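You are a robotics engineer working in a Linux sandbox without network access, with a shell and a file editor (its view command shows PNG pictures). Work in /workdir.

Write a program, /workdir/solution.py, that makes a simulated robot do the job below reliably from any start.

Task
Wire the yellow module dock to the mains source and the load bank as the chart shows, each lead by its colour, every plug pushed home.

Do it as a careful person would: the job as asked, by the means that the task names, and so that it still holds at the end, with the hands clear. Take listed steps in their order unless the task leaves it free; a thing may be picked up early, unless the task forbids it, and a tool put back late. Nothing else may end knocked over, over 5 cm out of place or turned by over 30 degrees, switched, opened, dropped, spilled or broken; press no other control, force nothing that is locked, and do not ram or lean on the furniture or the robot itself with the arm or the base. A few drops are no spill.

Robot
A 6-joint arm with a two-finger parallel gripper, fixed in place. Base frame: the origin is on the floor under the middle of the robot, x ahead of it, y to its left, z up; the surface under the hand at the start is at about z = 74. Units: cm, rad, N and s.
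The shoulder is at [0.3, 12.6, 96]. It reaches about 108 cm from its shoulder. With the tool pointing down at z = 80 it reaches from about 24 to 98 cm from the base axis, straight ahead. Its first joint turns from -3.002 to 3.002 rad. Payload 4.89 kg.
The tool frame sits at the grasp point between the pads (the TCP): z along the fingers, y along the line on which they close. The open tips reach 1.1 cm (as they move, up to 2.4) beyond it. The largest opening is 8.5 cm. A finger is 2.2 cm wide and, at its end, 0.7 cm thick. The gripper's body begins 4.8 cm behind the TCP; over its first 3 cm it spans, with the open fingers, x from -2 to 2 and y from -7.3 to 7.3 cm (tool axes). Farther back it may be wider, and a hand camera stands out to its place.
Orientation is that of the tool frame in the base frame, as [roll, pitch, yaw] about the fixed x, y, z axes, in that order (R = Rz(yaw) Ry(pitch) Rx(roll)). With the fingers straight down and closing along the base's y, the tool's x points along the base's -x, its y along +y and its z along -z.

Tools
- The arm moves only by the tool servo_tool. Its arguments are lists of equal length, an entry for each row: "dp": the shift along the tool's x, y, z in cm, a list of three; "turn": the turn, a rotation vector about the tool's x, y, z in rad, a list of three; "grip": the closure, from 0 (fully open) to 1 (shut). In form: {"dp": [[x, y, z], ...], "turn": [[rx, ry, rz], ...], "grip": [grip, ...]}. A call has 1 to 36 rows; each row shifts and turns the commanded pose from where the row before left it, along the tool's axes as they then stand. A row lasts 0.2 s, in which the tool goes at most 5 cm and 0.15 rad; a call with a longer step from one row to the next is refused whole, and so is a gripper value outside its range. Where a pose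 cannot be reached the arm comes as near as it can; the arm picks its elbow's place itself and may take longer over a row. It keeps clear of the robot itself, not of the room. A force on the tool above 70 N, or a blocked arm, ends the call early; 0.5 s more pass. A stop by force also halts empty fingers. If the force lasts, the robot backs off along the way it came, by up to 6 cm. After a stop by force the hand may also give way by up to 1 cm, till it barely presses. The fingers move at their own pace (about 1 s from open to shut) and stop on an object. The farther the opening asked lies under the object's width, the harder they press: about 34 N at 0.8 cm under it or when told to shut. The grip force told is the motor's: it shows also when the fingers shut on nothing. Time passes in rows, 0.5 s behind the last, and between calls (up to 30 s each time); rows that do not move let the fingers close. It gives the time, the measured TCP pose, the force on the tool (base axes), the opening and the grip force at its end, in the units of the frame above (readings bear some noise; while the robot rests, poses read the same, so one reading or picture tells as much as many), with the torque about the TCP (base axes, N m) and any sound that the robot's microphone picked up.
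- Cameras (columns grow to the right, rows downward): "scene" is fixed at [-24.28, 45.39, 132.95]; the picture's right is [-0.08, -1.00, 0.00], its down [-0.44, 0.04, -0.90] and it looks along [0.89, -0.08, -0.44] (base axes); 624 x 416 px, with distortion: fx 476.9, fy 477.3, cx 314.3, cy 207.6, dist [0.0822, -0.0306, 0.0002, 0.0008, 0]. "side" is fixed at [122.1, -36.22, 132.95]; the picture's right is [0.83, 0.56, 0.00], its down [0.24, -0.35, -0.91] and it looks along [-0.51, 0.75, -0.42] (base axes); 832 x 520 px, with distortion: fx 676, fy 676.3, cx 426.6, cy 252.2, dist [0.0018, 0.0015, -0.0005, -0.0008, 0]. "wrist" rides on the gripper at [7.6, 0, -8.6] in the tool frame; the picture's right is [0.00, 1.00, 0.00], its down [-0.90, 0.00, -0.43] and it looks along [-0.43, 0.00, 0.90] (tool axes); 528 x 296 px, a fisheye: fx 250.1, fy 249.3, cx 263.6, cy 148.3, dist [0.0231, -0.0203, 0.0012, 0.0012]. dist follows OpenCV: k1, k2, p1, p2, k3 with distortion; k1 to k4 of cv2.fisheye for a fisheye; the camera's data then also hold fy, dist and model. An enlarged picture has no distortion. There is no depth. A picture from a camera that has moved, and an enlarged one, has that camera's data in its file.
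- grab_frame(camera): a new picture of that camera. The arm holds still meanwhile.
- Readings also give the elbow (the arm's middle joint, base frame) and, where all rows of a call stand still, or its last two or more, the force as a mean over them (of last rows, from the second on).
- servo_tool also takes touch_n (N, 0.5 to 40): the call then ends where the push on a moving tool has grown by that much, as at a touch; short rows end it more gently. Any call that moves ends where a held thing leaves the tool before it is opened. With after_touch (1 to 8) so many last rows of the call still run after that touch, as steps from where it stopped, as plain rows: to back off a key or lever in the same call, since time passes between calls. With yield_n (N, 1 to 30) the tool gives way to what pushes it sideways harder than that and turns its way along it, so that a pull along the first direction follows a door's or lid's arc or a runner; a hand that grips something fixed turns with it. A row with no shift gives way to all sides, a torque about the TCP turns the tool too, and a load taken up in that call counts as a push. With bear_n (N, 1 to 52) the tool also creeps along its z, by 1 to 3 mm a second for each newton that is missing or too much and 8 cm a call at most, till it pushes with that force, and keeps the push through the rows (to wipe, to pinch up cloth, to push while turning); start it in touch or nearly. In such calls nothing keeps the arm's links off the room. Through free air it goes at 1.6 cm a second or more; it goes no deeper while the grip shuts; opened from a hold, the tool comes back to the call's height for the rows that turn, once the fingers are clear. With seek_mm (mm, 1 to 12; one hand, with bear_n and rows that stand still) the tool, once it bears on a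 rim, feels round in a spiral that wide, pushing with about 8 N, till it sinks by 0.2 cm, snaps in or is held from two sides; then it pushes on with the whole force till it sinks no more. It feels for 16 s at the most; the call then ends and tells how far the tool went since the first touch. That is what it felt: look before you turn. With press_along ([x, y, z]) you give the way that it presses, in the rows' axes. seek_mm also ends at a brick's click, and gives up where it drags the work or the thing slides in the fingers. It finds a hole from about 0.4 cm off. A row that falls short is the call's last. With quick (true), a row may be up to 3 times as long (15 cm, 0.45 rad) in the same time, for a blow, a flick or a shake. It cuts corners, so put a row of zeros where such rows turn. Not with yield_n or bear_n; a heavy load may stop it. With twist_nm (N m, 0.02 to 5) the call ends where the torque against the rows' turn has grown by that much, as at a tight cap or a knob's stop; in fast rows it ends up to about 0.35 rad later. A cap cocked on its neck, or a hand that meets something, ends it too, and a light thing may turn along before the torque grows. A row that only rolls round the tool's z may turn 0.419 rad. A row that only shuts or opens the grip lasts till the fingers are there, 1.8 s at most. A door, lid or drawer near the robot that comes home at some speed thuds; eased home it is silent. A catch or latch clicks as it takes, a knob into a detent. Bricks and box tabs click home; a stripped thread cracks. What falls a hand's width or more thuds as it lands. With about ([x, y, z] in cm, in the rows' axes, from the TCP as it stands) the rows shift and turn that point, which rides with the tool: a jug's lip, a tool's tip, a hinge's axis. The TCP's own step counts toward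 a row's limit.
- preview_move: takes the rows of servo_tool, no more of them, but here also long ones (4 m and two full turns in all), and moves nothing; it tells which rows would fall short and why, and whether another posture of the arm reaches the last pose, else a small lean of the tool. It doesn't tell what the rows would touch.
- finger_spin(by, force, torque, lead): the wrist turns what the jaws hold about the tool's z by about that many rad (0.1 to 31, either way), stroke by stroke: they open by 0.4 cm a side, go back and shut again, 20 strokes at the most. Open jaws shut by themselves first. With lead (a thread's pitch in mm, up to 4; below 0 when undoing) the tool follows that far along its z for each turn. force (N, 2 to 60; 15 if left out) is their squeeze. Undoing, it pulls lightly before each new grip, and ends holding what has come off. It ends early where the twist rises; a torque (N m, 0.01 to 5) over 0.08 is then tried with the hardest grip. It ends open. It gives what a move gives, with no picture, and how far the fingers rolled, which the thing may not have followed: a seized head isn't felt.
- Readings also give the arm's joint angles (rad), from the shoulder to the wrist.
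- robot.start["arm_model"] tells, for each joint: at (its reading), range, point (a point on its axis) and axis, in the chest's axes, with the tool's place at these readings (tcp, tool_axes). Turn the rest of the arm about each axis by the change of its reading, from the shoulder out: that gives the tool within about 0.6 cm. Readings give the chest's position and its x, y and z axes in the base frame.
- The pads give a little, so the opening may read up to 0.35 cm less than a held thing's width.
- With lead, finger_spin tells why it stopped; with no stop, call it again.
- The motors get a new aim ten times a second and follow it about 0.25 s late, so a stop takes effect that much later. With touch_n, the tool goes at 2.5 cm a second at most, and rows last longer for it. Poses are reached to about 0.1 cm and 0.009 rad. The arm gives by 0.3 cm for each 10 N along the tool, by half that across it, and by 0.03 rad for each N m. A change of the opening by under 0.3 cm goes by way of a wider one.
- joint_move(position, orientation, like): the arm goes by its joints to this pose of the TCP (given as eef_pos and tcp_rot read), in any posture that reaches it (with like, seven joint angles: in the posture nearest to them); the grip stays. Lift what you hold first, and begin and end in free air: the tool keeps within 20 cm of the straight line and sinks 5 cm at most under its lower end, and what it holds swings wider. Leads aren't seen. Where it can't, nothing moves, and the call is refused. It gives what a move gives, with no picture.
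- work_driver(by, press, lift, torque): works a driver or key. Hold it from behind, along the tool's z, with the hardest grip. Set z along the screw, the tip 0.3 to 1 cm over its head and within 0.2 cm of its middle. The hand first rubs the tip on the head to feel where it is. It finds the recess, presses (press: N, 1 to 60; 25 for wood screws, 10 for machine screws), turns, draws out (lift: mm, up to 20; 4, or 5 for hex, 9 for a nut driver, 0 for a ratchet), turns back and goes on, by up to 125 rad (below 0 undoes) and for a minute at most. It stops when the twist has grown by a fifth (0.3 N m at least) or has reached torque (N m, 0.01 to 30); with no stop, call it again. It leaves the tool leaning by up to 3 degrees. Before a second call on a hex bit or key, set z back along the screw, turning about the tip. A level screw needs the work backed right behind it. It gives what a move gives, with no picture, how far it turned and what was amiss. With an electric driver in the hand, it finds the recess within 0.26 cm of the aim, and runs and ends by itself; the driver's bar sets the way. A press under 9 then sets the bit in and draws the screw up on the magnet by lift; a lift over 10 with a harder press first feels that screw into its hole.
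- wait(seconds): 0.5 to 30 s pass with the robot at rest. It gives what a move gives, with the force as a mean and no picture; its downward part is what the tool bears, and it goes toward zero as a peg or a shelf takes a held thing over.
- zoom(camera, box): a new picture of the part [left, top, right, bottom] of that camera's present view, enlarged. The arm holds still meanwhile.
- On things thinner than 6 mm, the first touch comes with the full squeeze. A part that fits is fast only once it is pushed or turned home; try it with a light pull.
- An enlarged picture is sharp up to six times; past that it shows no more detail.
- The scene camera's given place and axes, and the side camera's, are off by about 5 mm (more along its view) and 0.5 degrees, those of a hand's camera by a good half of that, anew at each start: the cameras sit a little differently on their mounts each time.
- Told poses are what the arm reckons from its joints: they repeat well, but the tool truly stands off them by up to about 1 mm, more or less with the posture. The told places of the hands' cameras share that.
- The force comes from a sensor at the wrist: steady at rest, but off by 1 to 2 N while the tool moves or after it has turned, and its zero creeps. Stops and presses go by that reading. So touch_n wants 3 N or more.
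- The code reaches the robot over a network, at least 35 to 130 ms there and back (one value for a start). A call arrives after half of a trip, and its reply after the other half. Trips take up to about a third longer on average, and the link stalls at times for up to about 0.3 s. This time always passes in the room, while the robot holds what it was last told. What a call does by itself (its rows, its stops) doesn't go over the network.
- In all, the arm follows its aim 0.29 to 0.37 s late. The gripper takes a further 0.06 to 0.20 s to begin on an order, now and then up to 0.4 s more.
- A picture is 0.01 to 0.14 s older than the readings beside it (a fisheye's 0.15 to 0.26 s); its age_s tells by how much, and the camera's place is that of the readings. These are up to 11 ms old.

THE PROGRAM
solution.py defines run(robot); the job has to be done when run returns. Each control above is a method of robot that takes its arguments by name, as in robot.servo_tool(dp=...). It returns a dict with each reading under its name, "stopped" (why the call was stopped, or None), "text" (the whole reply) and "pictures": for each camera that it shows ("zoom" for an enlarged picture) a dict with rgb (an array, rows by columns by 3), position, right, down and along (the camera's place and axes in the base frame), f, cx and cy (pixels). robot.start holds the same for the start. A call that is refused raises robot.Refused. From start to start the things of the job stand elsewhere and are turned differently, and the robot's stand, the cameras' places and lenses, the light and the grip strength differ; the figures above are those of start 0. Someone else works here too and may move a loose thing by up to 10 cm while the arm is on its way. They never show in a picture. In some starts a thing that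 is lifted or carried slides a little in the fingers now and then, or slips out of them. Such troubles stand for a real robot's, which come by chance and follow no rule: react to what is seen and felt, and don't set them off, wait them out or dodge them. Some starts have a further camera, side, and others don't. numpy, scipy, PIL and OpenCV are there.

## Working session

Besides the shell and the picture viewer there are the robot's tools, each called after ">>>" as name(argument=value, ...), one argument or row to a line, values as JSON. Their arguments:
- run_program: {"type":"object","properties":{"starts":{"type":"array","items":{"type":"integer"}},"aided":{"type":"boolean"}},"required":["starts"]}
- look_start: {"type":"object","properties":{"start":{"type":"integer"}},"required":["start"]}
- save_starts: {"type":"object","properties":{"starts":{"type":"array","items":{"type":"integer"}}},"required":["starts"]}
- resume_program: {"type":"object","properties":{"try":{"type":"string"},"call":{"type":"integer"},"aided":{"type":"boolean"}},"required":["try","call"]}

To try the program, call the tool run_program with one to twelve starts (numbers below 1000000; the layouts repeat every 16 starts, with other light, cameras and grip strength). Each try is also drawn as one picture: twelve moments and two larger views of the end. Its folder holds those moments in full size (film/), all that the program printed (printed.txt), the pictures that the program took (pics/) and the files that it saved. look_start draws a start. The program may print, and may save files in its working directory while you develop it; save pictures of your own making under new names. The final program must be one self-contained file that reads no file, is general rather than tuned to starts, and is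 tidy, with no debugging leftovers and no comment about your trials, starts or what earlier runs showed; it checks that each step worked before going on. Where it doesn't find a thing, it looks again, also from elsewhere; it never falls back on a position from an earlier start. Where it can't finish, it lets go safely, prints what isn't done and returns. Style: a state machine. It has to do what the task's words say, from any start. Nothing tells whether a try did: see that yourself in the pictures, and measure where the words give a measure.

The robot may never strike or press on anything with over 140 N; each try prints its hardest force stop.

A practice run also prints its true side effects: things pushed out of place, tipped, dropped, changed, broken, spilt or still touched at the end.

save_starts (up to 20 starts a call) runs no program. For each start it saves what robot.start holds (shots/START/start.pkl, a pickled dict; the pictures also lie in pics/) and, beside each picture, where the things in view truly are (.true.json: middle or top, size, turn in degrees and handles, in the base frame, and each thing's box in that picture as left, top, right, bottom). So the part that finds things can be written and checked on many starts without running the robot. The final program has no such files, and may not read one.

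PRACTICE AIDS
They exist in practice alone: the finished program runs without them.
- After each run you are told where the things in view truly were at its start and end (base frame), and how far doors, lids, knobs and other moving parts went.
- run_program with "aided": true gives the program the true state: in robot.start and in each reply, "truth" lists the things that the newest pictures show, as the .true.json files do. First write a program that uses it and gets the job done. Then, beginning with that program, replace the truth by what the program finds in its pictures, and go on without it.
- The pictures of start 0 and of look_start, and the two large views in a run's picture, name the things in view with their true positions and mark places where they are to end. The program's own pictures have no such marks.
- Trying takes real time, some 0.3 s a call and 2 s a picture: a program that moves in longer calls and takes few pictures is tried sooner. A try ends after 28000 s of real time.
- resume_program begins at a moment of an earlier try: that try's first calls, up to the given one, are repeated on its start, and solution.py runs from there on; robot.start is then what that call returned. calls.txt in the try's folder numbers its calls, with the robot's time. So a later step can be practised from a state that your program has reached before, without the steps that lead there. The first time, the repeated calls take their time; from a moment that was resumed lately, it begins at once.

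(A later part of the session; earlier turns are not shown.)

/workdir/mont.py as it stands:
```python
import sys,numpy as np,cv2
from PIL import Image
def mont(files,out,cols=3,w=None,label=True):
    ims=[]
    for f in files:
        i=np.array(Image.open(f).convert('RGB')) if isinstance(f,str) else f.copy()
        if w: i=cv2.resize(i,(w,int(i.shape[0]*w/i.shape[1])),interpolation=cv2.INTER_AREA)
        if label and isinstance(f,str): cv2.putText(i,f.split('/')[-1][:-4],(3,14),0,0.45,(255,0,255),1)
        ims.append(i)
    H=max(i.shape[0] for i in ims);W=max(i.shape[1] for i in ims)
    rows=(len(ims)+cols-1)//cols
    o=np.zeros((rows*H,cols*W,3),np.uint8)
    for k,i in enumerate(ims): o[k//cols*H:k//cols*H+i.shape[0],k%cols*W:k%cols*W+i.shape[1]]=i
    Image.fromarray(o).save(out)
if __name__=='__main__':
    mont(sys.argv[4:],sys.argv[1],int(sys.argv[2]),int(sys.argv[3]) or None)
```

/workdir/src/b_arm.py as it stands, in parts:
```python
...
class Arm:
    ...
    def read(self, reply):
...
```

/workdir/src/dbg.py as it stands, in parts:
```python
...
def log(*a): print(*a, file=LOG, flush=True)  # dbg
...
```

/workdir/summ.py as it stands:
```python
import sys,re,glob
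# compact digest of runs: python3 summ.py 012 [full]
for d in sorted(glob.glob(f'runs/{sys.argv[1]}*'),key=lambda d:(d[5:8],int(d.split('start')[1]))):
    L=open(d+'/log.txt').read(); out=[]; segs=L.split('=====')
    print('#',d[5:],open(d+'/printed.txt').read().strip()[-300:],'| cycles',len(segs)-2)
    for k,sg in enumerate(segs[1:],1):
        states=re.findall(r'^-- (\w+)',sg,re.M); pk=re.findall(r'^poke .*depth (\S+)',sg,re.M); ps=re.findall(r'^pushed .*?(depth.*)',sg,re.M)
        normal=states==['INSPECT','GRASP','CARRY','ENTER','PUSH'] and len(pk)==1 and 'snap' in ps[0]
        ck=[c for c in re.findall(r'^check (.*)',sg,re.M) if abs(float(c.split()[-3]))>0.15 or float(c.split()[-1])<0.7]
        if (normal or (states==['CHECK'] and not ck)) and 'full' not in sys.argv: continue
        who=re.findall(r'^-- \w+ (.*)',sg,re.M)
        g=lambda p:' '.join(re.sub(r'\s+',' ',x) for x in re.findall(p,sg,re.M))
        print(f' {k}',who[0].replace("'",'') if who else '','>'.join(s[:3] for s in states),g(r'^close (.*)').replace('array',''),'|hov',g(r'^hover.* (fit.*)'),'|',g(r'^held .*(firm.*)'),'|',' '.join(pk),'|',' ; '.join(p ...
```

>>> run_program(
  starts=[0,1,2,3,4,5],
)

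```text
start 0: the program ran to its end; ended at 619 s after 331 calls; force stops 0; side effects: none; picture: runs/012_start0/film.png
truly, at the start (base frame, cm): yellow power lead middle [42.4, 56.1, 74.3]; yellow test plug middle [52.5, 42.9, 74.7], turned -131.0 degrees; yellow test plug middle [55.6, 46.2, 74.7], turned -121.0 degrees; green power lead middle [35.2, 38.4, 74.3]; green test plug middle [43.9, 24.0, 74.7], turned -143.0 degrees; green test plug middle [47.3, 26.7, 74.7], turned -142.0 degrees; red power lead middle [39.0, 41.5, 74.7]; red test plug middle [49.9, 29.4, 74.7], turned -143.0 degrees; red test plug middle [53.7, 33.3, 74.7], turned -119.0 degrees; brown power lead middle [77.7, 15.7, 74.3]; brown test plug middle [63.7, 25.2, 74.7], turned -133.0 degrees; brown test plug middle [66.6, 28.1, 74.7], turned -132.0 degrees; blue power lead middle [76.3, 11.5, 74.5]; blue test plug middle [60.3, 15.8, 74.7], turned 67.0 degrees; blue test plug middle [61.3, 19.5, 74.7], turned 63.0 degrees
truly, at the end (base frame, cm): yellow power lead middle [39.0, 48.4, 79.7]; yellow test plug middle [37.4, 66.4, 81.8], turned 133.0 degrees; yellow test plug middle [56.3, 47.5, 86.4], turned -45.0 degrees; green power lead middle [41.8, 43.0, 80.1]; green test plug middle [60.2, 43.6, 86.4], turned -47.0 degrees; green test plug middle [41.3, 62.5, 81.8], turned -45.0 degrees; red power lead middle [46.3, 48.9, 82.8]; red test plug middle [64.0, 39.8, 86.4], turned -45.0 degrees; red test plug middle [45.2, 58.6, 81.8], turned -45.0 degrees; brown power lead middle [72.2, 15.6, 80.9]; brown test plug middle [69.6, 34.2, 86.4], turned 136.0 degrees; brown test plug middle [89.4, 14.4, 81.8], turned 135.0 degrees; blue power lead middle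 [69.2, 13.5, 80.4]; blue test plug middle [73.5, 30.3, 86.4], turned -45.0 degrees; blue test plug middle [85.5, 18.3, 81.8], turned -45.0 degrees
All ten plugs are home.

start 1: the program ran to its end; ended at 713 s after 392 calls; force stops 0; side effects: none; picture: runs/012_start1/film.png
truly, at the start (base frame, cm): yellow power lead middle [43.6, 61.1, 74.3]; yellow test plug middle [49.3, 45.4, 74.7], turned -154.0 degrees; yellow test plug middle [53.2, 47.2, 74.7], turned 28.0 degrees; green power lead middle [31.6, 50.6, 74.3]; green test plug middle [36.0, 34.4, 74.7], turned -158.0 degrees; green test plug middle [39.9, 36.1, 74.7], turned -158.0 degrees; red power lead middle [43.3, 49.1, 74.4]; red test plug middle [52.5, 35.1, 74.7], turned -135.0 degrees; red test plug middle [55.5, 38.2, 74.7], turned 46.0 degrees; brown power lead middle [68.5, 17.1, 74.7]; brown test plug middle [63.6, 33.2, 74.7], turned -168.0 degrees; brown test plug middle [67.9, 33.8, 74.7], turned -168.0 degrees; blue power lead middle [60.7, 18.7, 74.4]; blue test plug middle [44.9, 24.3, 74.7], turned -116.0 degrees; blue test plug middle [46.8, 28.2, 74.7], turned -116.0 degrees
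truly, at the end (base frame, cm): yellow power lead middle [36.5, 53.5, 80.9]; yellow test plug middle [33.9, 69.9, 81.8], turned 132.0 degrees; yellow test plug middle [52.7, 51.0, 86.4], turned -46.0 degrees; green power lead middle [37.4, 47.6, 80.9]; green test plug middle [56.6, 47.2, 86.4], turned -47.0 degrees; green test plug middle [37.8, 66.0, 81.8], turned 134.0 degrees; red power lead middle [40.0, 47.2, 80.1]; red test plug middle [60.5, 43.3, 86.4], turned -45.0 degrees; red test plug middle [41.6, 62.2, 81.8], turned 141.0 degrees; brown power lead middle [67.4, 20.0, 79.7]; brown test plug middle [85.8, 18.0, 81.8], turned 134.0 degrees; brown test plug middle [66.0, 37.8, 86.4], turned 135.0 degrees; blue power lead middle [66.9, 21.1, 79.7]; blue test plug middle [69.9, 33.9, 86.4], turned 138.0 degrees; blue test plug middle [81.9, 21.9, 81.8], turned 136.0 degrees
All ten plugs are home.

start 2: the program ran to its end; ended at 828 s after 438 calls; force stops 0; side effects: none; picture: runs/012_start2/film.png
truly, at the start (base frame, cm): yellow power lead middle [41.1, 60.0, 74.5]; yellow test plug middle [54.3, 49.9, 74.7], turned -120.0 degrees; yellow test plug middle [56.7, 53.4, 74.7], turned -121.0 degrees; green power lead middle [29.5, 59.8, 74.4]; green test plug middle [35.9, 43.2, 74.7], turned -156.0 degrees; green test plug middle [37.9, 46.8, 74.7], turned -157.0 degrees; red power lead middle [51.7, 56.2, 74.5]; red test plug middle [59.6, 41.9, 74.7], turned -147.0 degrees; red test plug middle [63.2, 44.3, 74.7], turned 33.0 degrees; brown power lead middle [76.1, 15.3, 74.3]; brown test plug middle [68.0, 30.0, 74.7], turned -159.0 degrees; brown test plug middle [72.0, 31.5, 74.7], turned -159.0 degrees; blue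 power lead middle [68.1, 23.5, 74.5]; blue test plug middle [55.6, 32.5, 74.7], turned 67.0 degrees; blue test plug middle [57.3, 36.5, 74.7], turned -114.0 degrees
truly, at the end (base frame, cm): yellow power lead middle [39.9, 57.7, 79.3]; yellow test plug middle [37.4, 73.4, 81.8], turned -44.0 degrees; yellow test plug middle [56.3, 54.6, 86.4], turned -45.0 degrees; green power lead middle [40.8, 50.9, 78.9]; green test plug middle [60.2, 50.7, 86.4], turned -46.0 degrees; green test plug middle [41.3, 69.6, 81.8], turned -47.0 degrees; red power lead middle [46.5, 51.8, 80.5]; red test plug middle [45.2, 65.7, 81.8], turned -45.0 degrees; red test plug middle [64.1, 46.8, 86.4], turned -45.0 degrees; brown power lead middle [70.1, 21.7, 80.4]; brown test plug middle [69.6, 41.3, 86.4], turned -45.0 degrees; brown test plug middle [89.4, 21.5, 81.8], turned -10.0 degrees; blue power lead middle [68.7, 22.3, 80.0]; blue test plug middle [73.5, 37.4, 86.4], turned -43.0 degrees; blue test plug middle [85.5, 25.4, 81.8], turned -51.0 degrees
All ten plugs are home.

start 3: the program ran to its end; ended at 679 s after 360 calls; force stops 0; side effects: none; picture: runs/012_start3/film.png
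truly, at the start (base frame, cm): yellow power lead middle [55.4, 52.6, 74.3]; yellow test plug middle [66.6, 40.1, 74.7], turned -131.0 degrees; yellow test plug middle [69.5, 43.4, 74.7], turned 52.0 degrees; green power lead middle [41.4, 53.6, 74.3]; green test plug middle [46.9, 37.7, 74.7], turned -154.0 degrees; green test plug middle [50.7, 39.6, 74.7], turned -154.0 degrees; red power lead middle [44.8, 40.0, 74.5]; red test plug middle [59.3, 31.9, 74.7], turned -107.0 degrees; red test plug middle [60.5, 36.0, 74.7], turned 74.0 degrees; brown power lead middle [82.0, 17.0, 74.5]; brown test plug middle [73.1, 31.1, 74.7], turned 23.0 degrees; brown test plug middle [76.5, 32.9, 74.7], turned 28.0 degrees; blue power lead middle [82.7, 17.4, 74.5]; blue test plug middle [66.2, 19.5, 74.7], turned 72.0 degrees; blue test plug middle [67.0, 23.5, 74.8], turned 66.0 degrees
truly, at the end (base frame, cm): yellow power lead middle [45.9, 56.5, 79.9]; yellow test plug middle [44.5, 73.5, 81.8], turned -49.0 degrees; yellow test plug middle [63.3, 54.6, 86.4], turned -45.0 degrees; green power lead middle [48.3, 50.6, 79.5]; green test plug middle [67.2, 50.7, 86.4], turned -48.0 degrees; green test plug middle [48.4, 69.6, 81.8], turned -44.0 degrees; red power lead middle [51.5, 46.5, 79.0]; red test plug middle [71.1, 46.8, 86.4], turned -46.0 degrees; red test plug middle [52.3, 65.7, 81.8], turned 137.0 degrees; brown power lead middle [78.5, 22.2, 80.7]; brown test plug middle [76.7, 41.3, 86.4], turned -45.0 degrees; brown test plug middle [96.4, 21.5, 81.8], turned -44.0 degrees; blue power lead middle [76.4, 21.0, 80.3]; blue test plug middle [80.5, 37.4, 86.4], turned -48.0 degrees; blue test plug middle [92.6, 25.4, 81.8], turned 136.0 degrees
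All ten plugs are home.

start 4: the program ran to its end; ended at 1374 s after 729 calls; force stops 3, the hardest at 94 N; side effects: none; picture: runs/012_start4/film.png
truly, at the start (base frame, cm): yellow power lead middle [49.2, 57.9, 74.4]; yellow test plug middle [59.4, 45.5, 74.7], turned -133.0 degrees; yellow test plug middle [63.2, 47.7, 74.7], turned 49.0 degrees; green power lead middle [35.6, 48.1, 74.3]; green test plug middle [43.3, 33.2, 74.7], turned -146.0 degrees; green test plug middle [46.9, 35.7, 74.7], turned -146.0 degrees; red power lead middle [50.5, 46.7, 74.3]; red test plug middle [54.3, 30.4, 74.7], turned -165.0 degrees; red test plug middle [58.3, 31.7, 74.7], turned -160.0 degrees; brown power lead middle [84.8, 27.0, 79.8]; brown test plug middle [70.7, 28.8, 74.7], turned 76.0 degrees; brown test plug middle [71.8, 33.1, 74.7], turned -104.0 degrees; blue power lead middle [80.5, 16.9, 74.3]; blue test plug middle [63.8, 18.7, 74.7], turned 77.0 degrees; blue test plug middle [64.8, 22.9, 74.7], turned 77.0 degrees
truly, at the end (base frame, cm): yellow power lead middle [45.0, 55.1, 80.8]; yellow test plug middle [40.9, 69.9, 81.8], turned -43.0 degrees; yellow test plug middle [59.8, 51.1, 86.4], turned -45.0 degrees; green power lead middle [45.6, 45.7, 79.3]; green test plug middle [63.7, 47.2, 86.4], turned -45.0 degrees; green test plug middle [44.8, 66.0, 81.8], turned 147.0 degrees; red power lead middle [55.8, 48.7, 84.6]; red test plug middle [67.6, 43.2, 86.4], turned 133.0 degrees; red test plug middle [48.7, 62.2, 81.8], turned -46.0 degrees; brown power lead middle [74.6, 20.0, 81.4]; brown test plug middle [92.9, 18.0, 81.8], turned -45.0 degrees; brown test plug middle [73.1, 37.7, 86.4], turned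 135.0 degrees; blue power lead middle [79.0, 19.3, 74.3]; blue test plug middle [63.7, 18.6, 74.7], turned 76.0 degrees; blue test plug middle [61.4, 21.4, 74.8], turned 91.0 degrees
Not done: the blue plug is not in load -; the blue plug is not in dock -.

start 5: the program ran to its end; ended at 601 s after 331 calls; force stops 0; side effects: none; picture: runs/012_start5/film.png
truly, at the start (base frame, cm): yellow power lead middle [46.5, 46.8, 74.3]; yellow test plug middle [59.1, 35.7, 74.7], turned -124.0 degrees; yellow test plug middle [61.5, 39.3, 74.7], turned 58.0 degrees; green power lead middle [24.2, 44.0, 74.3]; green test plug middle [37.4, 33.6, 74.7], turned -121.0 degrees; green test plug middle [39.6, 37.2, 74.7], turned -121.0 degrees; red power lead middle [37.5, 38.8, 74.4]; red test plug middle [51.8, 29.8, 74.7], turned -109.0 degrees; red test plug middle [53.2, 33.9, 74.7], turned 72.0 degrees; brown power lead middle [81.5, 15.6, 74.3]; brown test plug middle [69.8, 24.9, 74.7], turned -112.0 degrees; brown test plug middle [71.3, 28.9, 74.7], turned -113.0 degrees; blue power lead middle [69.8, 3.1, 74.3]; blue test plug middle [58.5, 15.6, 74.7], turned 35.0 degrees; blue test plug middle [62.0, 18.0, 74.7], turned 35.0 degrees
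truly, at the end (base frame, cm): yellow power lead middle [38.9, 48.5, 79.5]; yellow test plug middle [37.4, 66.4, 81.8], turned -46.0 degrees; yellow test plug middle [56.3, 47.5, 86.4], turned -45.0 degrees; green power lead middle [41.2, 42.7, 79.4]; green test plug middle [60.2, 43.6, 86.4], turned -46.0 degrees; green test plug middle [41.3, 62.5, 81.8], turned -47.0 degrees; red power lead middle [43.5, 40.6, 79.3]; red test plug middle [64.0, 39.8, 86.4], turned -48.0 degrees; red test plug middle [45.2, 58.6, 81.8], turned -42.0 degrees; brown power lead middle [72.6, 17.1, 80.9]; brown test plug middle [89.4, 14.4, 81.8], turned 126.0 degrees; brown test plug middle [69.6, 34.2, 86.4], turned -45.0 degrees; blue power lead middle [68.9, 13.5, 80.1]; blue test plug middle [73.5, 30.3, 86.4], turned -45.0 degrees; blue test plug middle [85.5, 18.3, 81.8], turned -45.0 degrees
All ten plugs are home.
```

```bash
cd /workdir; python3 summ.py 012
```

```text
# 012_start0 All ten plugs are home. | cycles 10
# 012_start1 All ten plugs are home. | cycles 12
 7 brown (load, +) INS>GRA>CAR [ 8.34 -6.7 0.75] [-0.84 0.55 0.01] fit 1.00 (([1.78, 0. , 0.21]), 3.2, 0.01, True) |hov fit 1.00 |  |  |  
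 10 blue (load, -) INS>GRA>CAR>ENT>PUS>REG>PUS [ 0.07 -21.96 0.76] [-0.95 -0.32 0.01] fit 1.00 (([2.68, 0. , 0.21]), 3.2, 0.0, True) |hov fit 1.00 | firm [-0.65 -0. 2. ] 0.19 0.68 slipped [-0.63 0.01 2.02] 0.16 0.76 | -0.10 0.01 -0.04 0.98 | depth 1.45 proud 0.59 fit 1.00  ; depth 1.96 proud -0.00 fit 1.00 snap 
 11 blue (dock, -) INS>GRA>CAR [ 0.72 -26.41 0.82] [-0.99 -0.15 0.02] fit 1.00 (([2.51, 0. , 0.22]), 3.2, 0.0, True) |hov fit 1.00 |  |  |  
# 012_start2 All ten plugs are home. | cycles 15
 2 red (dock, W) INS>GRA [-0.29 -3.42 0.72] [ 0.99 -0.13 0.01] fit 1.00 (([-0.91, 0.4 , -0.14]), 2.1, 3.68, False) |hov fit 1.00 |  |  |  
 3 red (dock, W) INS>GRA [-0.23 -2.93 0.68] [ 1. -0.03 0.01] fit 0.99 (([-0.81, 0.5 , 0.01]), 2.1, 4.01, False) |hov fit 1.00 |  |  |  
 4 red (dock, W) INS>GRA [-0.2 -2.61 0.67] [1. 0.03 0.01] fit 0.99 (([-0.74, 0.5 , 0.01]), 2.1, 4.16, False) |hov fit 1.00 |  |  |  
 5 red (dock, W) INS>GRA [-0.21 -2.33 0.71] [1. 0.08 0.01] fit 0.98 (([-0.7 , 0.5 , 0.01]), 2.1, 4.62, False) |hov fit 1.00 |  |  |  
 7 yellow (dock, U) INS>GRA>SET [-10.73 -5.38 0.78] [ 0.99 0.16 -0. ] fit 1.00 (([-0.63, 0.3 , -0. ]), 2.1, 3.72, False) |hov fit 1.00 |  |  |  
# 012_start3 All ten plugs are home. | cycles 11
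 7 brown (load, +) INS>GRA>CAR>ENT>PUS [12.72 -7.83 0.86] [-0.96 0.3 -0. ] fit 1.00 (([2.06, 0. , 0.2 ]), 3.2, 0.0, True) |hov fit 1.00 | firm [-0.48 0.03 1.97] 0.20 0.67 slipped [-0.45 0.03 2.01] 0.16 0.66 | -0.19 1.19 | depth 2.01 proud -0.00 fit 1.00 snap 
 9 blue (load, -) INS>GRA>CAR>SET [ 13.63 -23.1 0.82] [-0.94 -0.35 0.01] fit 1.00 (([ 2.72, -0.06, 0.11]), 3.2, 0.1, True) |hov fit 1.00 | firm [-0.6 0. 2.01] 0.10 0.39 slipped [-0.55 -0.02 2. ] 0.10 0.43 |  |  
# 012_start4 Not done: the blue plug is not in load -; the blue plug is not in dock -. | cycles 29
 3 green (source, V) INS>GRA>CAR [-10.83 -21.54 0.72] [ 0.98 -0.18 0.01] fit 1.00 (([-0.96, 0. , 0.31]), 3.2, 0.63, True) |hov fit 0.97 |  |  |  
 4 green (source, V) INS>GRA>CAR [-11.49 -21.97 0.76] [ 0.97 -0.25 0.01] fit 1.00 (([-1.04, 0.06, 0.21]), 2.4, 0.49, True) |hov fit 1.00 |  |  |  
 5 yellow (source, U) INS>GRA>SET [-8.22 -5.34 0.77] [ 0.99 -0.12 0.06] fit 0.90 (([-0.89, 0.3 , -0.09]), 2.1, 2.51, False) |hov fit 1.00 |  |  |  
 7 green (dock, V) INS>GRA>CAR>ENT>PUS [-12.31 -28.12 0.76] [ 0.95 -0.32 0.01] fit 1.00 (([-1.11, 0. , 0.21]), 3.2, 0.0, True) |hov fit 1.00 | firm [-0.43 -0.18 2.01] 0.20 0.54 slipped [-0.39 -0.18 2. ] 0.15 0.63 | 0.09 1.11 | depth 1.99 proud -0.00 fit 1.00 snap 
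 8 yellow (source, U) INS>GRA>SET [-8.13 -5.43 0.74] [ 0.99 -0.1 0.04] fit 0.83 (([-0.87, 0.3 , 0.34]), 2.1, 3.71, False) |hov fit 1.00 |  |  |  
 10 yellow (dock, U) INS>GRA>SET [-6.71 -4.14 0.74] [0.76 0.65 0.02] fit 0.86 (([-0.08, 0. , 0.62]), 2.8, 2.53, False) |hov fit 0.89 |  |  |  
 14 blue (load, -) INS>GRA>CAR [ 11.53 -17.82 0.74] [-0.85 -0.52 0.01] fit 1.00 (([2.9 , 0. , 0.01]), 3.2, 0.26, True) |hov fit 1.00 |  |  |  
 15 blue (load, -) INS>GRA>CAR [ 9.27 -20.57 0.75] [-0.77 -0.64 0.01] fit 1.00 (([3.05, 0. , 0.21]), 2.4, 0.2, True) |hov fit 1.00 |  |  |  
 16 blue (load, -) INS>GRA [ 10.11 -21.21 0.77] [-0.72 -0.69 0.01] fit 1.00 (([3.12, 0.06, 0.11]), 3.2, 1.11, True) |hov fit 1.00 |  |  |  
 17 blue (load, -) INS>GRA [ 10.11 -21.19 0.76] [-0.72 -0.69 0.01] fit 1.00 (([3.12, 0.06, 0.11]), 3.2, 1.17, True) |hov fit 1.00 |  |  |  
 18 blue (load, -) INS>GRA [ 10.1 -21.2 0.81] [-0.72 -0.69 0.01] fit 1.00 (([3.12, 0.06, 0.21]), 2.4, 1.27, True) |hov fit 1.00 |  |  |  
 19 blue (load, -) INS>GRA [ 10.09 -21.2 0.77] [-0.72 -0.69 0.01] fit 1.00 (([3.12, 0.06, 0.21]), 2.4, 1.02, True) |hov fit 1.00 |  |  |  
 20 blue (load, -) INS>GRA [ 10.11 -21.2 0.8 ] [-0.72 -0.69 0.01] fit 1.00 (([3.12, 0.06, 0.21]), 3.2, 1.23, True) |hov fit 1.00 |  |  |  
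 21 blue (load, -) INS>GRA [ 10.1 -21.19 0.76] [-0.72 -0.69 0.01] fit 1.00 (([3.12, 0.06, 0.21]), 2.4, 1.38, True) |hov fit 1.00 |  |  |  
 22 blue (load, -) INS>GRA [ 10.1 -21.2 0.8] [-0.72 -0.69 0.01] fit 1.00 (([3.12, 0.06, 0.21]), 3.2, 1.47, True) |hov fit 1.00 |  |  |  
 23 blue (load, -) INS>GRA [ 10.1 -21.21 0.8 ] [-0.72 -0.69 0.01] fit 1.00 (([3.12, 0.06, 0.21]), 2.4, 1.23, True) |hov fit 1.00 |  |  |  
 24 blue (load, -) INS>GRA [ 10.1 -21.19 0.79] [-0.72 -0.69 0.01] fit 1.00 (([3.12, 0.06, 0.21]), 3.2, 1.35, True) |hov fit 1.00 |  |  |  
 25 blue (load, -) INS>GRA [ 10.1 -21.2 0.78] [-0.72 -0.69 0.01] fit 1.00 (([3.12, 0.06, 0.21]), 3.2, 1.46, True) |hov fit 1.00 |  |  |  
 26 blue (load, -) INS>GRA [ 10.11 -21.19 0.76] [-0.72 -0.69 0.01] fit 1.00 (([3.12, 0.06, 0.11]), 2.4, 1.29, True) |hov fit 1.00 |  |  |  
 27 blue (load, -) INS>GRA [ 10.09 -21.19 0.78] [-0.72 -0.69 0.01] fit 1.00 (([3.12, 0.06, 0.21]), 3.2, 1.18, True) |hov fit 1.00 |  |  |  
 28 blue (load, -) CHE>REG>PUS  |hov  |  |  | depth 1.96 proud 0.07 fit 1.00  ["('dock', 'V') proud -0.10 fit 0.00", "('source', 'V') proud 0.42 fit 1.00"]
# 012_start5 All ten plugs are home. | cycles 10
```

```bash
cd /workdir && cat > cyc.py <<'EOF'
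import sys,re,glob
from mont import mont
def cycle(run,k): return open(f'runs/{run}/log.txt').read().split('=====')[k]
def shots(run): return sorted(glob.glob(f'runs/{run}/pics/*zoom.png'),key=lambda p:int(p.split('/')[-1].split('_')[0]))
def cpics(run,k):
    f=shots(run); return [f[int(i)] for i in re.findall(r'^picture (\d+)',cycle(run,k),re.M) if int(i)<len(f)]
if __name__=='__main__':
    run=sys.argv[1]; frm=sys.argv[2]
    for k in sys.argv[3:]:
        t=cycle(run,int(k)); t=t[t.find(frm):] if frm in t else t
        print('cycle',k); print('\n'.join(re.sub(r' +',' ',l).replace('stopped in row','STOP')[:175] for l in t.splitlines() if not l.startswith('picture')))
EOF
python3 cyc.py 012_start4 "-- GRASP" 3 14 16; grep -n "stopped" runs/012_start4/log.txt | grep -v "changed by" | sed 's/  */ /g' | cut -c1-200; ls runs/012_start4/pics | grep -c zoom.png; grep -c "^picture" runs/012_start4/log.txt
```

```text
cycle 3
-- GRASP green ('source', 'V')
move 171.8 [42.62 41.72 95.73] [-0.96 0. 0.31] err [0.01 0.01 0.01] F [3.21 1.59 2.28] w 3.16 snap 
move 173.7 [44.73 38.69 84.31] [-0.96 0. 0.31] err [ 0. -0.03 0.06] F [3.34 1.74 1.82] w 3.16 snap 
move 176.4 [45.43 37.67 80.51] [-0.96 0. 0.31] err [-0.01 -0. 0.09] F [ 0. -0.09 0.36] w 3.16 snap 
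hover [ 0.07 -0.13 -0. ] 0.01 fit 0.97
move 178.3 [45.75 36.99 78.42] [-0.96 0. 0.31] err [-0.05 -0.01 -0.04] F [ 0. 0.2 -0.2] w 3.16 snap 
move 180.4 [46.07 36.53 76.7 ] [-0.96 0. 0.31] err [ 0.06 -0.02 0.01] F [-0.07 -0.29 0.05] w 3.16 snap 
move 182.1 [46.13 36.51 76.71] [-0.97 -0. 0.31] err [0. 0. 0.] F [-0.12 -0.19 0.21] w 1.48 snap 
-- CARRY green ('source', 'V')
move 184.4 [35.1 55.89 88.79] [ 0.79 0. -0.15] err [ 10.11 -18.12 0.71] F [-0.4 -0.4 0.6] w 0.0 snap STOP 9: the held thing left the tool; th
move 186.3 [45.21 37.77 89.5 ] [-0.97 0. 0.31] err [0.03 0.05 0.11] F [-0.2 -0.09 -0.09] w 2.99 snap 
cycle 14
-- GRASP blue ('load', '-')
move 722.8 [65.57 22.47 96.62] [2.9 0. 0.01] err [0.06 0. 0.05] F [-1.44 -1.08 -1.61] w 3.16 snap 
move 724.7 [65.44 22.5 84.62] [2.9 0. 0.01] err [-0.02 0.07 0.02] F [-1.33 -1.07 -1.82] w 3.16 snap 
move 727.4 [65.4 22.51 80.62] [2.9 0. 0.01] err [ 0.01 -0.01 -0.01] F [ 0.03 0.1 -0.05] w 3.16 snap 
hover [ 0.09 -0.07 -0. ] -0.00 fit 1.00
move 729.2 [65.3 22.61 78.42] [2.9 0. 0.01] err [-0.01 -0.02 0.01] F [0. 0.1 0. ] w 3.16 snap 
move 731.3 [65.28 22.61 76.62] [2.9 0. 0.01] err [ 0.02 -0. 0.01] F [-0.09 0.21 -0.01] w 3.16 snap 
move 733.2 [65.3 22.61 76.63] [2.9 0. 0.01] err [ 0. -0.01 0. ] F [-0.2 0.17 -0.02] w 1.48 snap 
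-- CARRY blue ('load', '-')
move 736.6 [79.79 12.23 88.24] [ 0.78 0. -0.45] err [-11.49 8.35 2.71] F [ 0.6 0.1 -0.4] w 0.0 snapthud STOP 15: the held thing left the tool; t
move 738.2 [68.3 20.58 90.95] [ 2.47 0. -0.09] err [-0.03 0.01 0.02] F [ 0.43 -0.03 -0.17] w 2.99 snapthud 
cycle 16
-- GRASP blue ('load', '-')
move 804.3 [64.31 22.42 96.57] [3.12 0.06 0.11] err [-0.04 -0.07 0.03] F [ 0.17 -0.43 -0.26] w 3.13 snapthudthud 
move 806.2 [63.01 21.73 84.66] [3.12 0.06 0.11] err [ 0.02 -0.02 0.04] F [ 0.6 -0.41 -0.46] w 3.13 snapthudthud 
move 808.9 [62.58 21.49 80.69] [3.12 0.06 0.11] err [ 0.01 -0.01 0.02] F [ 0.07 -0.01 -0.3 ] w 3.13 snapthudthud 
hover [ 0.02 -0.1 -0. ] 0.00 fit 1.00
move 810.8 [62.33 21.47 78.5 ] [3.12 0.06 0.11] err [-0.08 -0.02 -0.03] F [-0.1 -0.1 0.4] w 3.13 snapthudthud 
move 812.2 [62.13 21.36 76.72] [3.12 0.06 0.11] err [0.16 0.13 0.9 ] F [-0.3 0.1 -0.4] w 3.13 snapthudthud STOP 4: the force on the tool changed by
move 813.5 [62.29 21.49 77.62] [3.13 0.06 0.11] err [0.01 0. 0. ] F [-0.61 0.27 0.17] w 3.13 snapthudthud 
move 815.4 [64.04 22.45 93.5 ] [3.13 0.06 0.11] err [-0.04 -0.07 -0.03] F [-0.56 0.13 0.33] w 3.13 snapthudthud 
113:move 141.9 [67.47 43.01 88.33] [0.79 0. 0.19] err [-0.5 -0.46 0.03] F [-0.2 -0.6 -0.5] w 1.48 snap stopped in row 10: the force on the tool changed b
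147:move 184.4 [35.1 55.89 88.79] [ 0.79 0. -0.15] err [ 10.11 -18.12 0.71] F [-0.4 -0.4 0.6] w 0.0 snap stopped in row 9: the held thing left the tool; th
178:move 227.9 [35.21 56.01 88.75] [ 0.79 0. -0.24] err [ 9.35 -18.74 -2.32] F [-0.1 -0.9 0. ] w 0.0 snap stopped in row 8: the held thing left the tool; th
210:move 269.4 [57.94 40.37 79.2 ] [-0.59 0.3 -0.16] err [ 1.79 2.38 -1.63] F [ 0. -0.3 0.6] w 0.0 snap stopped in row 3: the held thing left the tool; th
338:move 444.0 [ 61.99 36.4 102.62] [ 0.79 0.35 -0.1 ] err [-13.17 5.88 -8.53] F [ 14.6 13.9 -18.5] w 2.36 snap stopped in row 4: the force on the tool passed its
340:move 446.3 [ 43.65 32.82 101.77] [0.79 0. 0.42] err [ 5.28 9.89 -7. ] F [ 9.1 16.2 -18.6] w 1.96 snap stopped in row 4: the force on the tool passed its
342:move 449.9 [ 47.2 51.16 102.62] [ 0.79 -0.35 -0.1 ] err [-0.16 -0.66 -3.59] F [ 10.96 5.59 -69.72] w 2.19 snap stopped in row 15: the force on the tool passed it
374:move 493.7 [40.62 69.49 83.93] [0.79 0. 0.29] err [-0.48 -0.43 -0.07] F [-12.72 -18.03 1.11] w 1.48 snap stopped in row 10: the force on the tool changed b
446:move 589.1 [59.42 50.54 88.46] [0.79 0. 0.3 ] err [-0.48 -0.48 -0.04] F [-19.32 -14.89 2.02] w 1.45 snap stopped in row 11: the force on the tool changed b
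490:move 645.6 [92.64 17.51 83.75] [0.78 0. 0.1 ] err [-0.45 -0.38 -0.04] F [-18.06 -11.82 3.94] w 1.45 snap stopped in row 11: the force on the tool changed b
565:move 736.6 [79.79 12.23 88.24] [ 0.78 0. -0.45] err [-11.49 8.35 2.71] F [ 0.6 0.1 -0.4] w 0.0 snapthud stopped in row 15: the held thing left the tool; t
594:move 776.3 [79.3 11.75 88.55] [ 0.78 0. -0.25] err [-15.44 10.15 2.49] F [-0.1 -0.5 -0.1] w 0.0 snapthudthud stopped in row 11: the held thing left the tool; t
1000:move 1333.1 [63.58 46.9 88.3 ] [0.79 0. 0.21] err [-0.43 -0.43 -0.03] F [-19.14 -16.47 4.16] w 1.45 snap stopped in row 11: the force on the tool changed b
247
247
```

View /workdir/runs/012_start4/film.png

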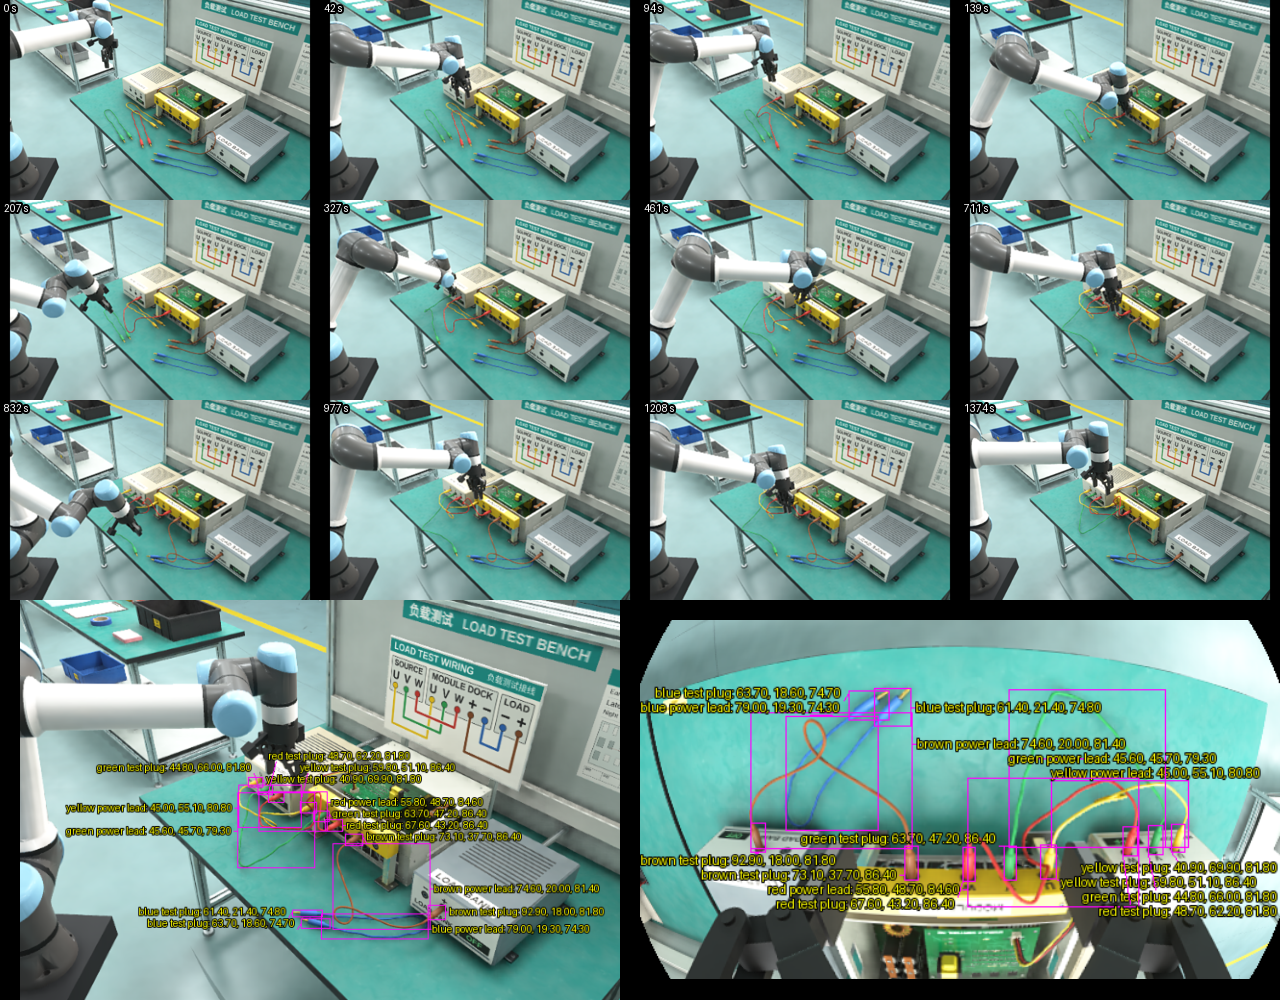

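```bash
cd /workdir && ls && wc -l src/*.py && cat src/a_geom.py src/b_arm.py
```

```text
build.py
cyc.py
dev.py
lib0.py
lib1.py
mont.py
pics
runs
seg.py
shots
solution.py
src
start0
summ.py
t1.py
t10.py
t11.py
t12.py
t2lib.py
t3.py
t4.py
t5.py
t6.py
t7.py
t8.py
t9.py
x1.py
x2.py
xlib.py
  118 src/a_geom.py
  130 src/b_arm.py
  166 src/c_station.py
  232 src/d_plugs.py
    4 src/dbg.py
  187 src/e_plan.py
  411 src/f_job.py
 1248 total
from collections import Counter, namedtuple
from enum import Enum, auto

import cv2
import numpy as np
from scipy.optimize import least_squares
from scipy.spatial import cKDTree
from scipy.spatial.transform import Rotation

UP = np.array([0.0, 0.0, 1.0])


# ---------------------------------------------------------------- geometry

def unit(v):
    return v / np.linalg.norm(v, axis=-1, keepdims=True)


def wrap(angle):
    return (angle + np.pi) % (2 * np.pi) - np.pi


def direction(heading, pitch=0.0):
    heading, pitch = np.broadcast_arrays(heading, pitch)
    return np.stack([np.cos(heading) * np.cos(pitch), np.sin(heading) * np.cos(pitch), np.sin(pitch)], -1)


def bearing(v):
    return np.arctan2(v[1], v[0])


def rotvec(v):
    return Rotation.from_rotvec(v).as_matrix()


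def combinations(*values):
    return np.stack(np.meshgrid(*values, indexing="ij"), -1).reshape(-1, len(values))


def plane_grid(origin, across, down, half_across, half_down, step):
    a, b = np.meshgrid(np.arange(-half_across, half_across + 1e-6, step),
                       np.arange(-half_down, half_down + 1e-6, step))
    return origin + a[..., None] * across + b[..., None] * down


FINGERS_DOWN = np.diag([-1.0, 1.0, -1.0])


def tool_axes(angles):
    """Angles are heading (away from the camera), roll about it and lean of the tips towards it."""
    heading, roll, lean = angles
    return Rotation.from_euler("ZXY", [heading, roll, -lean]).as_matrix() @ FINGERS_DOWN


def tool_angles(axes):
    return Rotation.from_matrix(axes @ FINGERS_DOWN).as_euler("ZXY") * [1, 1, -1]


class View:
    """A picture with its camera; axes holds right, down and along as columns."""

    def __init__(self, picture):
        self.rgb = picture["rgb"]
        axes = np.column_stack([picture[k] for k in ("right", "down", "along")])
        self.told = np.array(picture["position"], float), Rotation.from_matrix(axes).as_matrix()
        self.position, self.axes = self.told
        self.f = np.array([picture["f"], picture.get("fy", picture["f"])])
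        self.centre = np.array([picture["cx"], picture["cy"]])
        self.dist = picture.get("dist")
        self.fisheye = picture.get("model") == "fisheye"
        self.size = np.array(self.rgb.shape[1::-1])
        self.free_rows = self.size[1]
        self.glare = False      # whether overexposed parts count as a lead's colour
        self.maps = {}

    def correct(self, mount):
        """Apply the error of the mount: a shift and a turn in the camera's own axes."""
        position, axes = self.told
        self.position, self.axes = position + axes @ mount[:3], axes @ rotvec(mount[3:])
        return self

    def pixels(self, xy):
        if self.dist is not None:
            k, r2 = self.dist, np.sum(xy * xy, -1, keepdims=True) + 1e-12
            if self.fisheye:
                t = np.arctan(np.sqrt(r2))
                xy = xy * t * (1 + k[0] * t**2 + k[1] * t**4 + k[2] * t**6 + k[3] * t**8) / np.sqrt(r2)
            else:
                r2 = np.minimum(r2, 1.0)
                xy = xy * (1 + k[0] * r2 + k[1] * r2**2)
        return xy * self.f + self.centre

    def project(self, points):
        q = (np.asarray(points) - self.position) @ self.axes
        return self.pixels(q[..., :2] / np.maximum(q[..., 2:], 1e-3))

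    def rays(self, uv):
        xy = (np.asarray(uv) - self.centre) / self.f
        return unit(np.concatenate([xy, np.ones_like(xy[..., :1])], -1) @ self.axes.T)

    def meet(self, uv, point, normal):
        """Where the rays of these pixels meet a plane."""
        rays = self.rays(uv)
        return self.position + rays * (((point - self.position) @ normal) / (rays @ normal))[..., None]

    def shows(self, points, margin=0):
        uv = self.project(points)
        return np.all((uv >= margin) & (uv <= np.array([self.size[0], self.free_rows]) - 1 - margin), -1)

    def sample(self, image, points):
        return sample_pixels(image, self.project(points))


def sample_pixels(image, uv):
    flat = np.clip(uv, -9, 9999).astype(np.float32).reshape(-1, 2)
    padded = np.concatenate([flat, np.zeros((-len(flat) % 1024, 2), np.float32)]).reshape(-1, 1024, 2)
    values = cv2.remap(image, padded, None, cv2.INTER_LINEAR).reshape((-1,) + image.shape[2:])
    return values[:len(flat)].reshape(uv.shape[:-1] + image.shape[2:])


# ---------------------------------------------------------------- arm

CAMERA_AT = np.array([7.6, 0.0, -8.6])
CAMERA_AXES = np.array([[0.0, -0.902, -0.431], [1.0, 0.0, 0.0], [0.0, -0.431, 0.902]])
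FINGERS_FROM = 0.16     # open fingers hide the wrist picture below this slope
WIDEST = 8.6
ELBOW, WRIST_ROLL = 3, 6


class Kinematics:
    """The joint chain of robot.start, to tell which poses are comfortably in reach."""

    def __init__(self, start):
        model = start["arm_model"]
        self.at, self.range = np.array(model["at"]), np.array(model["range"])
        self.axes = np.array(model["axis"])
        self.points = np.array(model["point"]) + start["chest position"]
        self.tcp = np.array(model["tcp"]) + start["chest position"]
        self.tool = Rotation.from_matrix(np.array(model["tool_axes"]).T).as_matrix()
        self.bearing = self.at[0] - bearing(self.tcp)

    def forward(self, q):
        turn, shift, axes, points = np.eye(3), np.zeros(3), [], []
        for step, axis, point in zip(rotvec(self.axes * (q - self.at)[:, None]), self.axes, self.points):
            axes.append(turn @ axis)
            points.append(turn @ point + shift)
            turn, shift = turn @ step, shift + turn @ (point - step @ point)
        return turn @ self.tcp + shift, turn @ self.tool, np.array(axes), np.array(points)

    def unwrap(self, position, heading):
        """The same heading, counted so that the last joint stays inside its range."""
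        middle = bearing(position) + self.bearing
        return middle + wrap(heading - middle)

    def reaches(self, position, angles):
        q, axes = self.at.copy(), tool_axes(angles)
        q[0] = bearing(position) + self.bearing
        q[WRIST_ROLL] = q[0] - self.unwrap(position, angles[0])
        for _ in range(30):
            p, r, joint_axes, joint_points = self.forward(q)
            error = np.r_[(position - p) / 30, Rotation.from_matrix(axes @ r.T).as_rotvec()]
            if np.linalg.norm(error) < 1e-3:
                inside = (q >= self.range[:, 0] + 0.08) & (q <= self.range[:, 1] - 0.08)
                return bool(np.all(inside | (self.range[:, 0] == self.range[:, 1])) and 0.4 < q[ELBOW] < 2.6)
            jacobian = np.vstack([np.cross(joint_axes, p - joint_points).T / 30, joint_axes.T])
            step = np.linalg.solve(jacobian.T @ jacobian + 1e-3 * np.eye(len(q)), jacobian.T @ error)
            q += step / max(1.0, np.abs(step).max() / 0.4)
        return False


class Arm:
    """Moves the tool through poses in the base frame and takes pictures with the wrist camera."""

    def __init__(self, robot):
        self.robot = robot
        self.kinematics = Kinematics(robot.start)
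        self.lens = View(robot.start["pictures"]["wrist"])
        self.mount = np.zeros(6)
        self.heard = ""
        self.read(robot.start)
        self.opening = min(self.width + 0.1, WIDEST)
        self.aim_here()

    def read(self, reply):
        self.position = np.array(reply["eef_pos"], float)
        self.axes = Rotation.from_euler("xyz", reply["tcp_rot"]).as_matrix()
        self.force = np.array(reply.get("mean force", reply["force"]), float)
        self.width = reply["grip_width"]
        self.stopped = reply["stopped"]
        self.heard += str(reply.get("heard", ""))
        self.time = reply["time_s"]  # dbg

    def aim_here(self):
        self.aim, self.angles = self.position.copy(), tool_angles(self.axes)
        self.angles[0] = self.kinematics.unwrap(self.aim, self.angles[0])

    def follow(self, poses, opening=None, step=4.0, turn=0.12, rest=2, **options):
        """Go through poses (position, angles); tells whether nothing stopped the move."""
        if opening is not None:
            self.opening = opening
        self.aim_here()
        path = [np.r_[self.aim, self.angles]]
        for position, angles in poses:
            goal = np.r_[position, self.kinematics.unwrap(position, angles[0]), angles[1:]]
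            change = goal - path[-1]
            rows = max(np.linalg.norm(change[:3]) / step, np.linalg.norm(change[3:]) / turn, 1e-6)
            path += list(np.linspace(path[-1], goal, int(np.ceil(rows)) + 1)[1:])
        path += [path[-1]] * rest
        axes = [tool_axes(pose[3:]) for pose in path]
        shifts = [(r.T @ (b[:3] - a[:3])).tolist() for a, b, r in zip(path, path[1:], axes)]
        turns = [Rotation.from_matrix(a.T @ b).as_rotvec().round(7).tolist() for a, b in zip(axes, axes[1:])]
        grip = float(np.clip(1 - self.opening / WIDEST, 0, 1))
        for first in range(0, len(shifts), 36):
            rows = slice(first, first + 36)
            self.read(self.robot.servo_tool(dp=shifts[rows], turn=turns[rows],
                                            grip=[grip] * len(shifts[rows]), **options))
            if self.stopped:
                break
        self.aim, self.angles = path[-1][:3].copy(), path[-1][3:].copy()
        log("move", self.time, self.aim, self.angles, "err", self.position - self.aim, "F", self.force, "w", self.width, self.heard, (self.stopped or "")[:50])  # dbg
        if self.stopped or np.linalg.norm(self.position - self.aim) > 1.5:
            self.aim_here()
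            return False
        return True

    def move(self, position, angles=None, **options):
        return self.follow([(position, self.angles if angles is None else angles)], **options)

    def grip(self, opening):
        self.follow([], opening=opening, rest=3)

    def picture(self, point, half, fingers_hide=True):
        """An enlarged wrist picture that shows half cm to each side of a point."""
        q = CAMERA_AXES.T @ (self.axes.T @ (point - self.position) - CAMERA_AT)
        middle, reach = np.clip(q[:2] / max(q[2], 1.0), -0.5, 0.5), min(half / max(q[2], 1.0), 0.8)
        corners = self.lens.pixels(middle + np.array([[-reach, -0.03], [reach, 0.03]]))
        left, top, right, bottom = np.clip(corners, 0, self.lens.size).ravel().tolist()
        reply = self.robot.zoom(camera="wrist", box=[left, top, right, bottom])
        view = View(reply["pictures"]["zoom"]).correct(self.mount)
        self.shot = getattr(self, "shot", -1) + 1; log("picture", self.shot)  # dbg
        if fingers_hide:
            view.free_rows = int(np.clip(view.centre[1] + FINGERS_FROM * view.f[1], 1, view.size[1]))
        return view

    def viewpoint(self, point, angles, distance, slope):
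        """The tool's position from which the point shows at that distance, slope above the middle."""
        sight = CAMERA_AXES @ unit(np.array([0.0, -slope, 1.0]))
        return point - tool_axes(angles) @ (CAMERA_AT + sight * distance)
```

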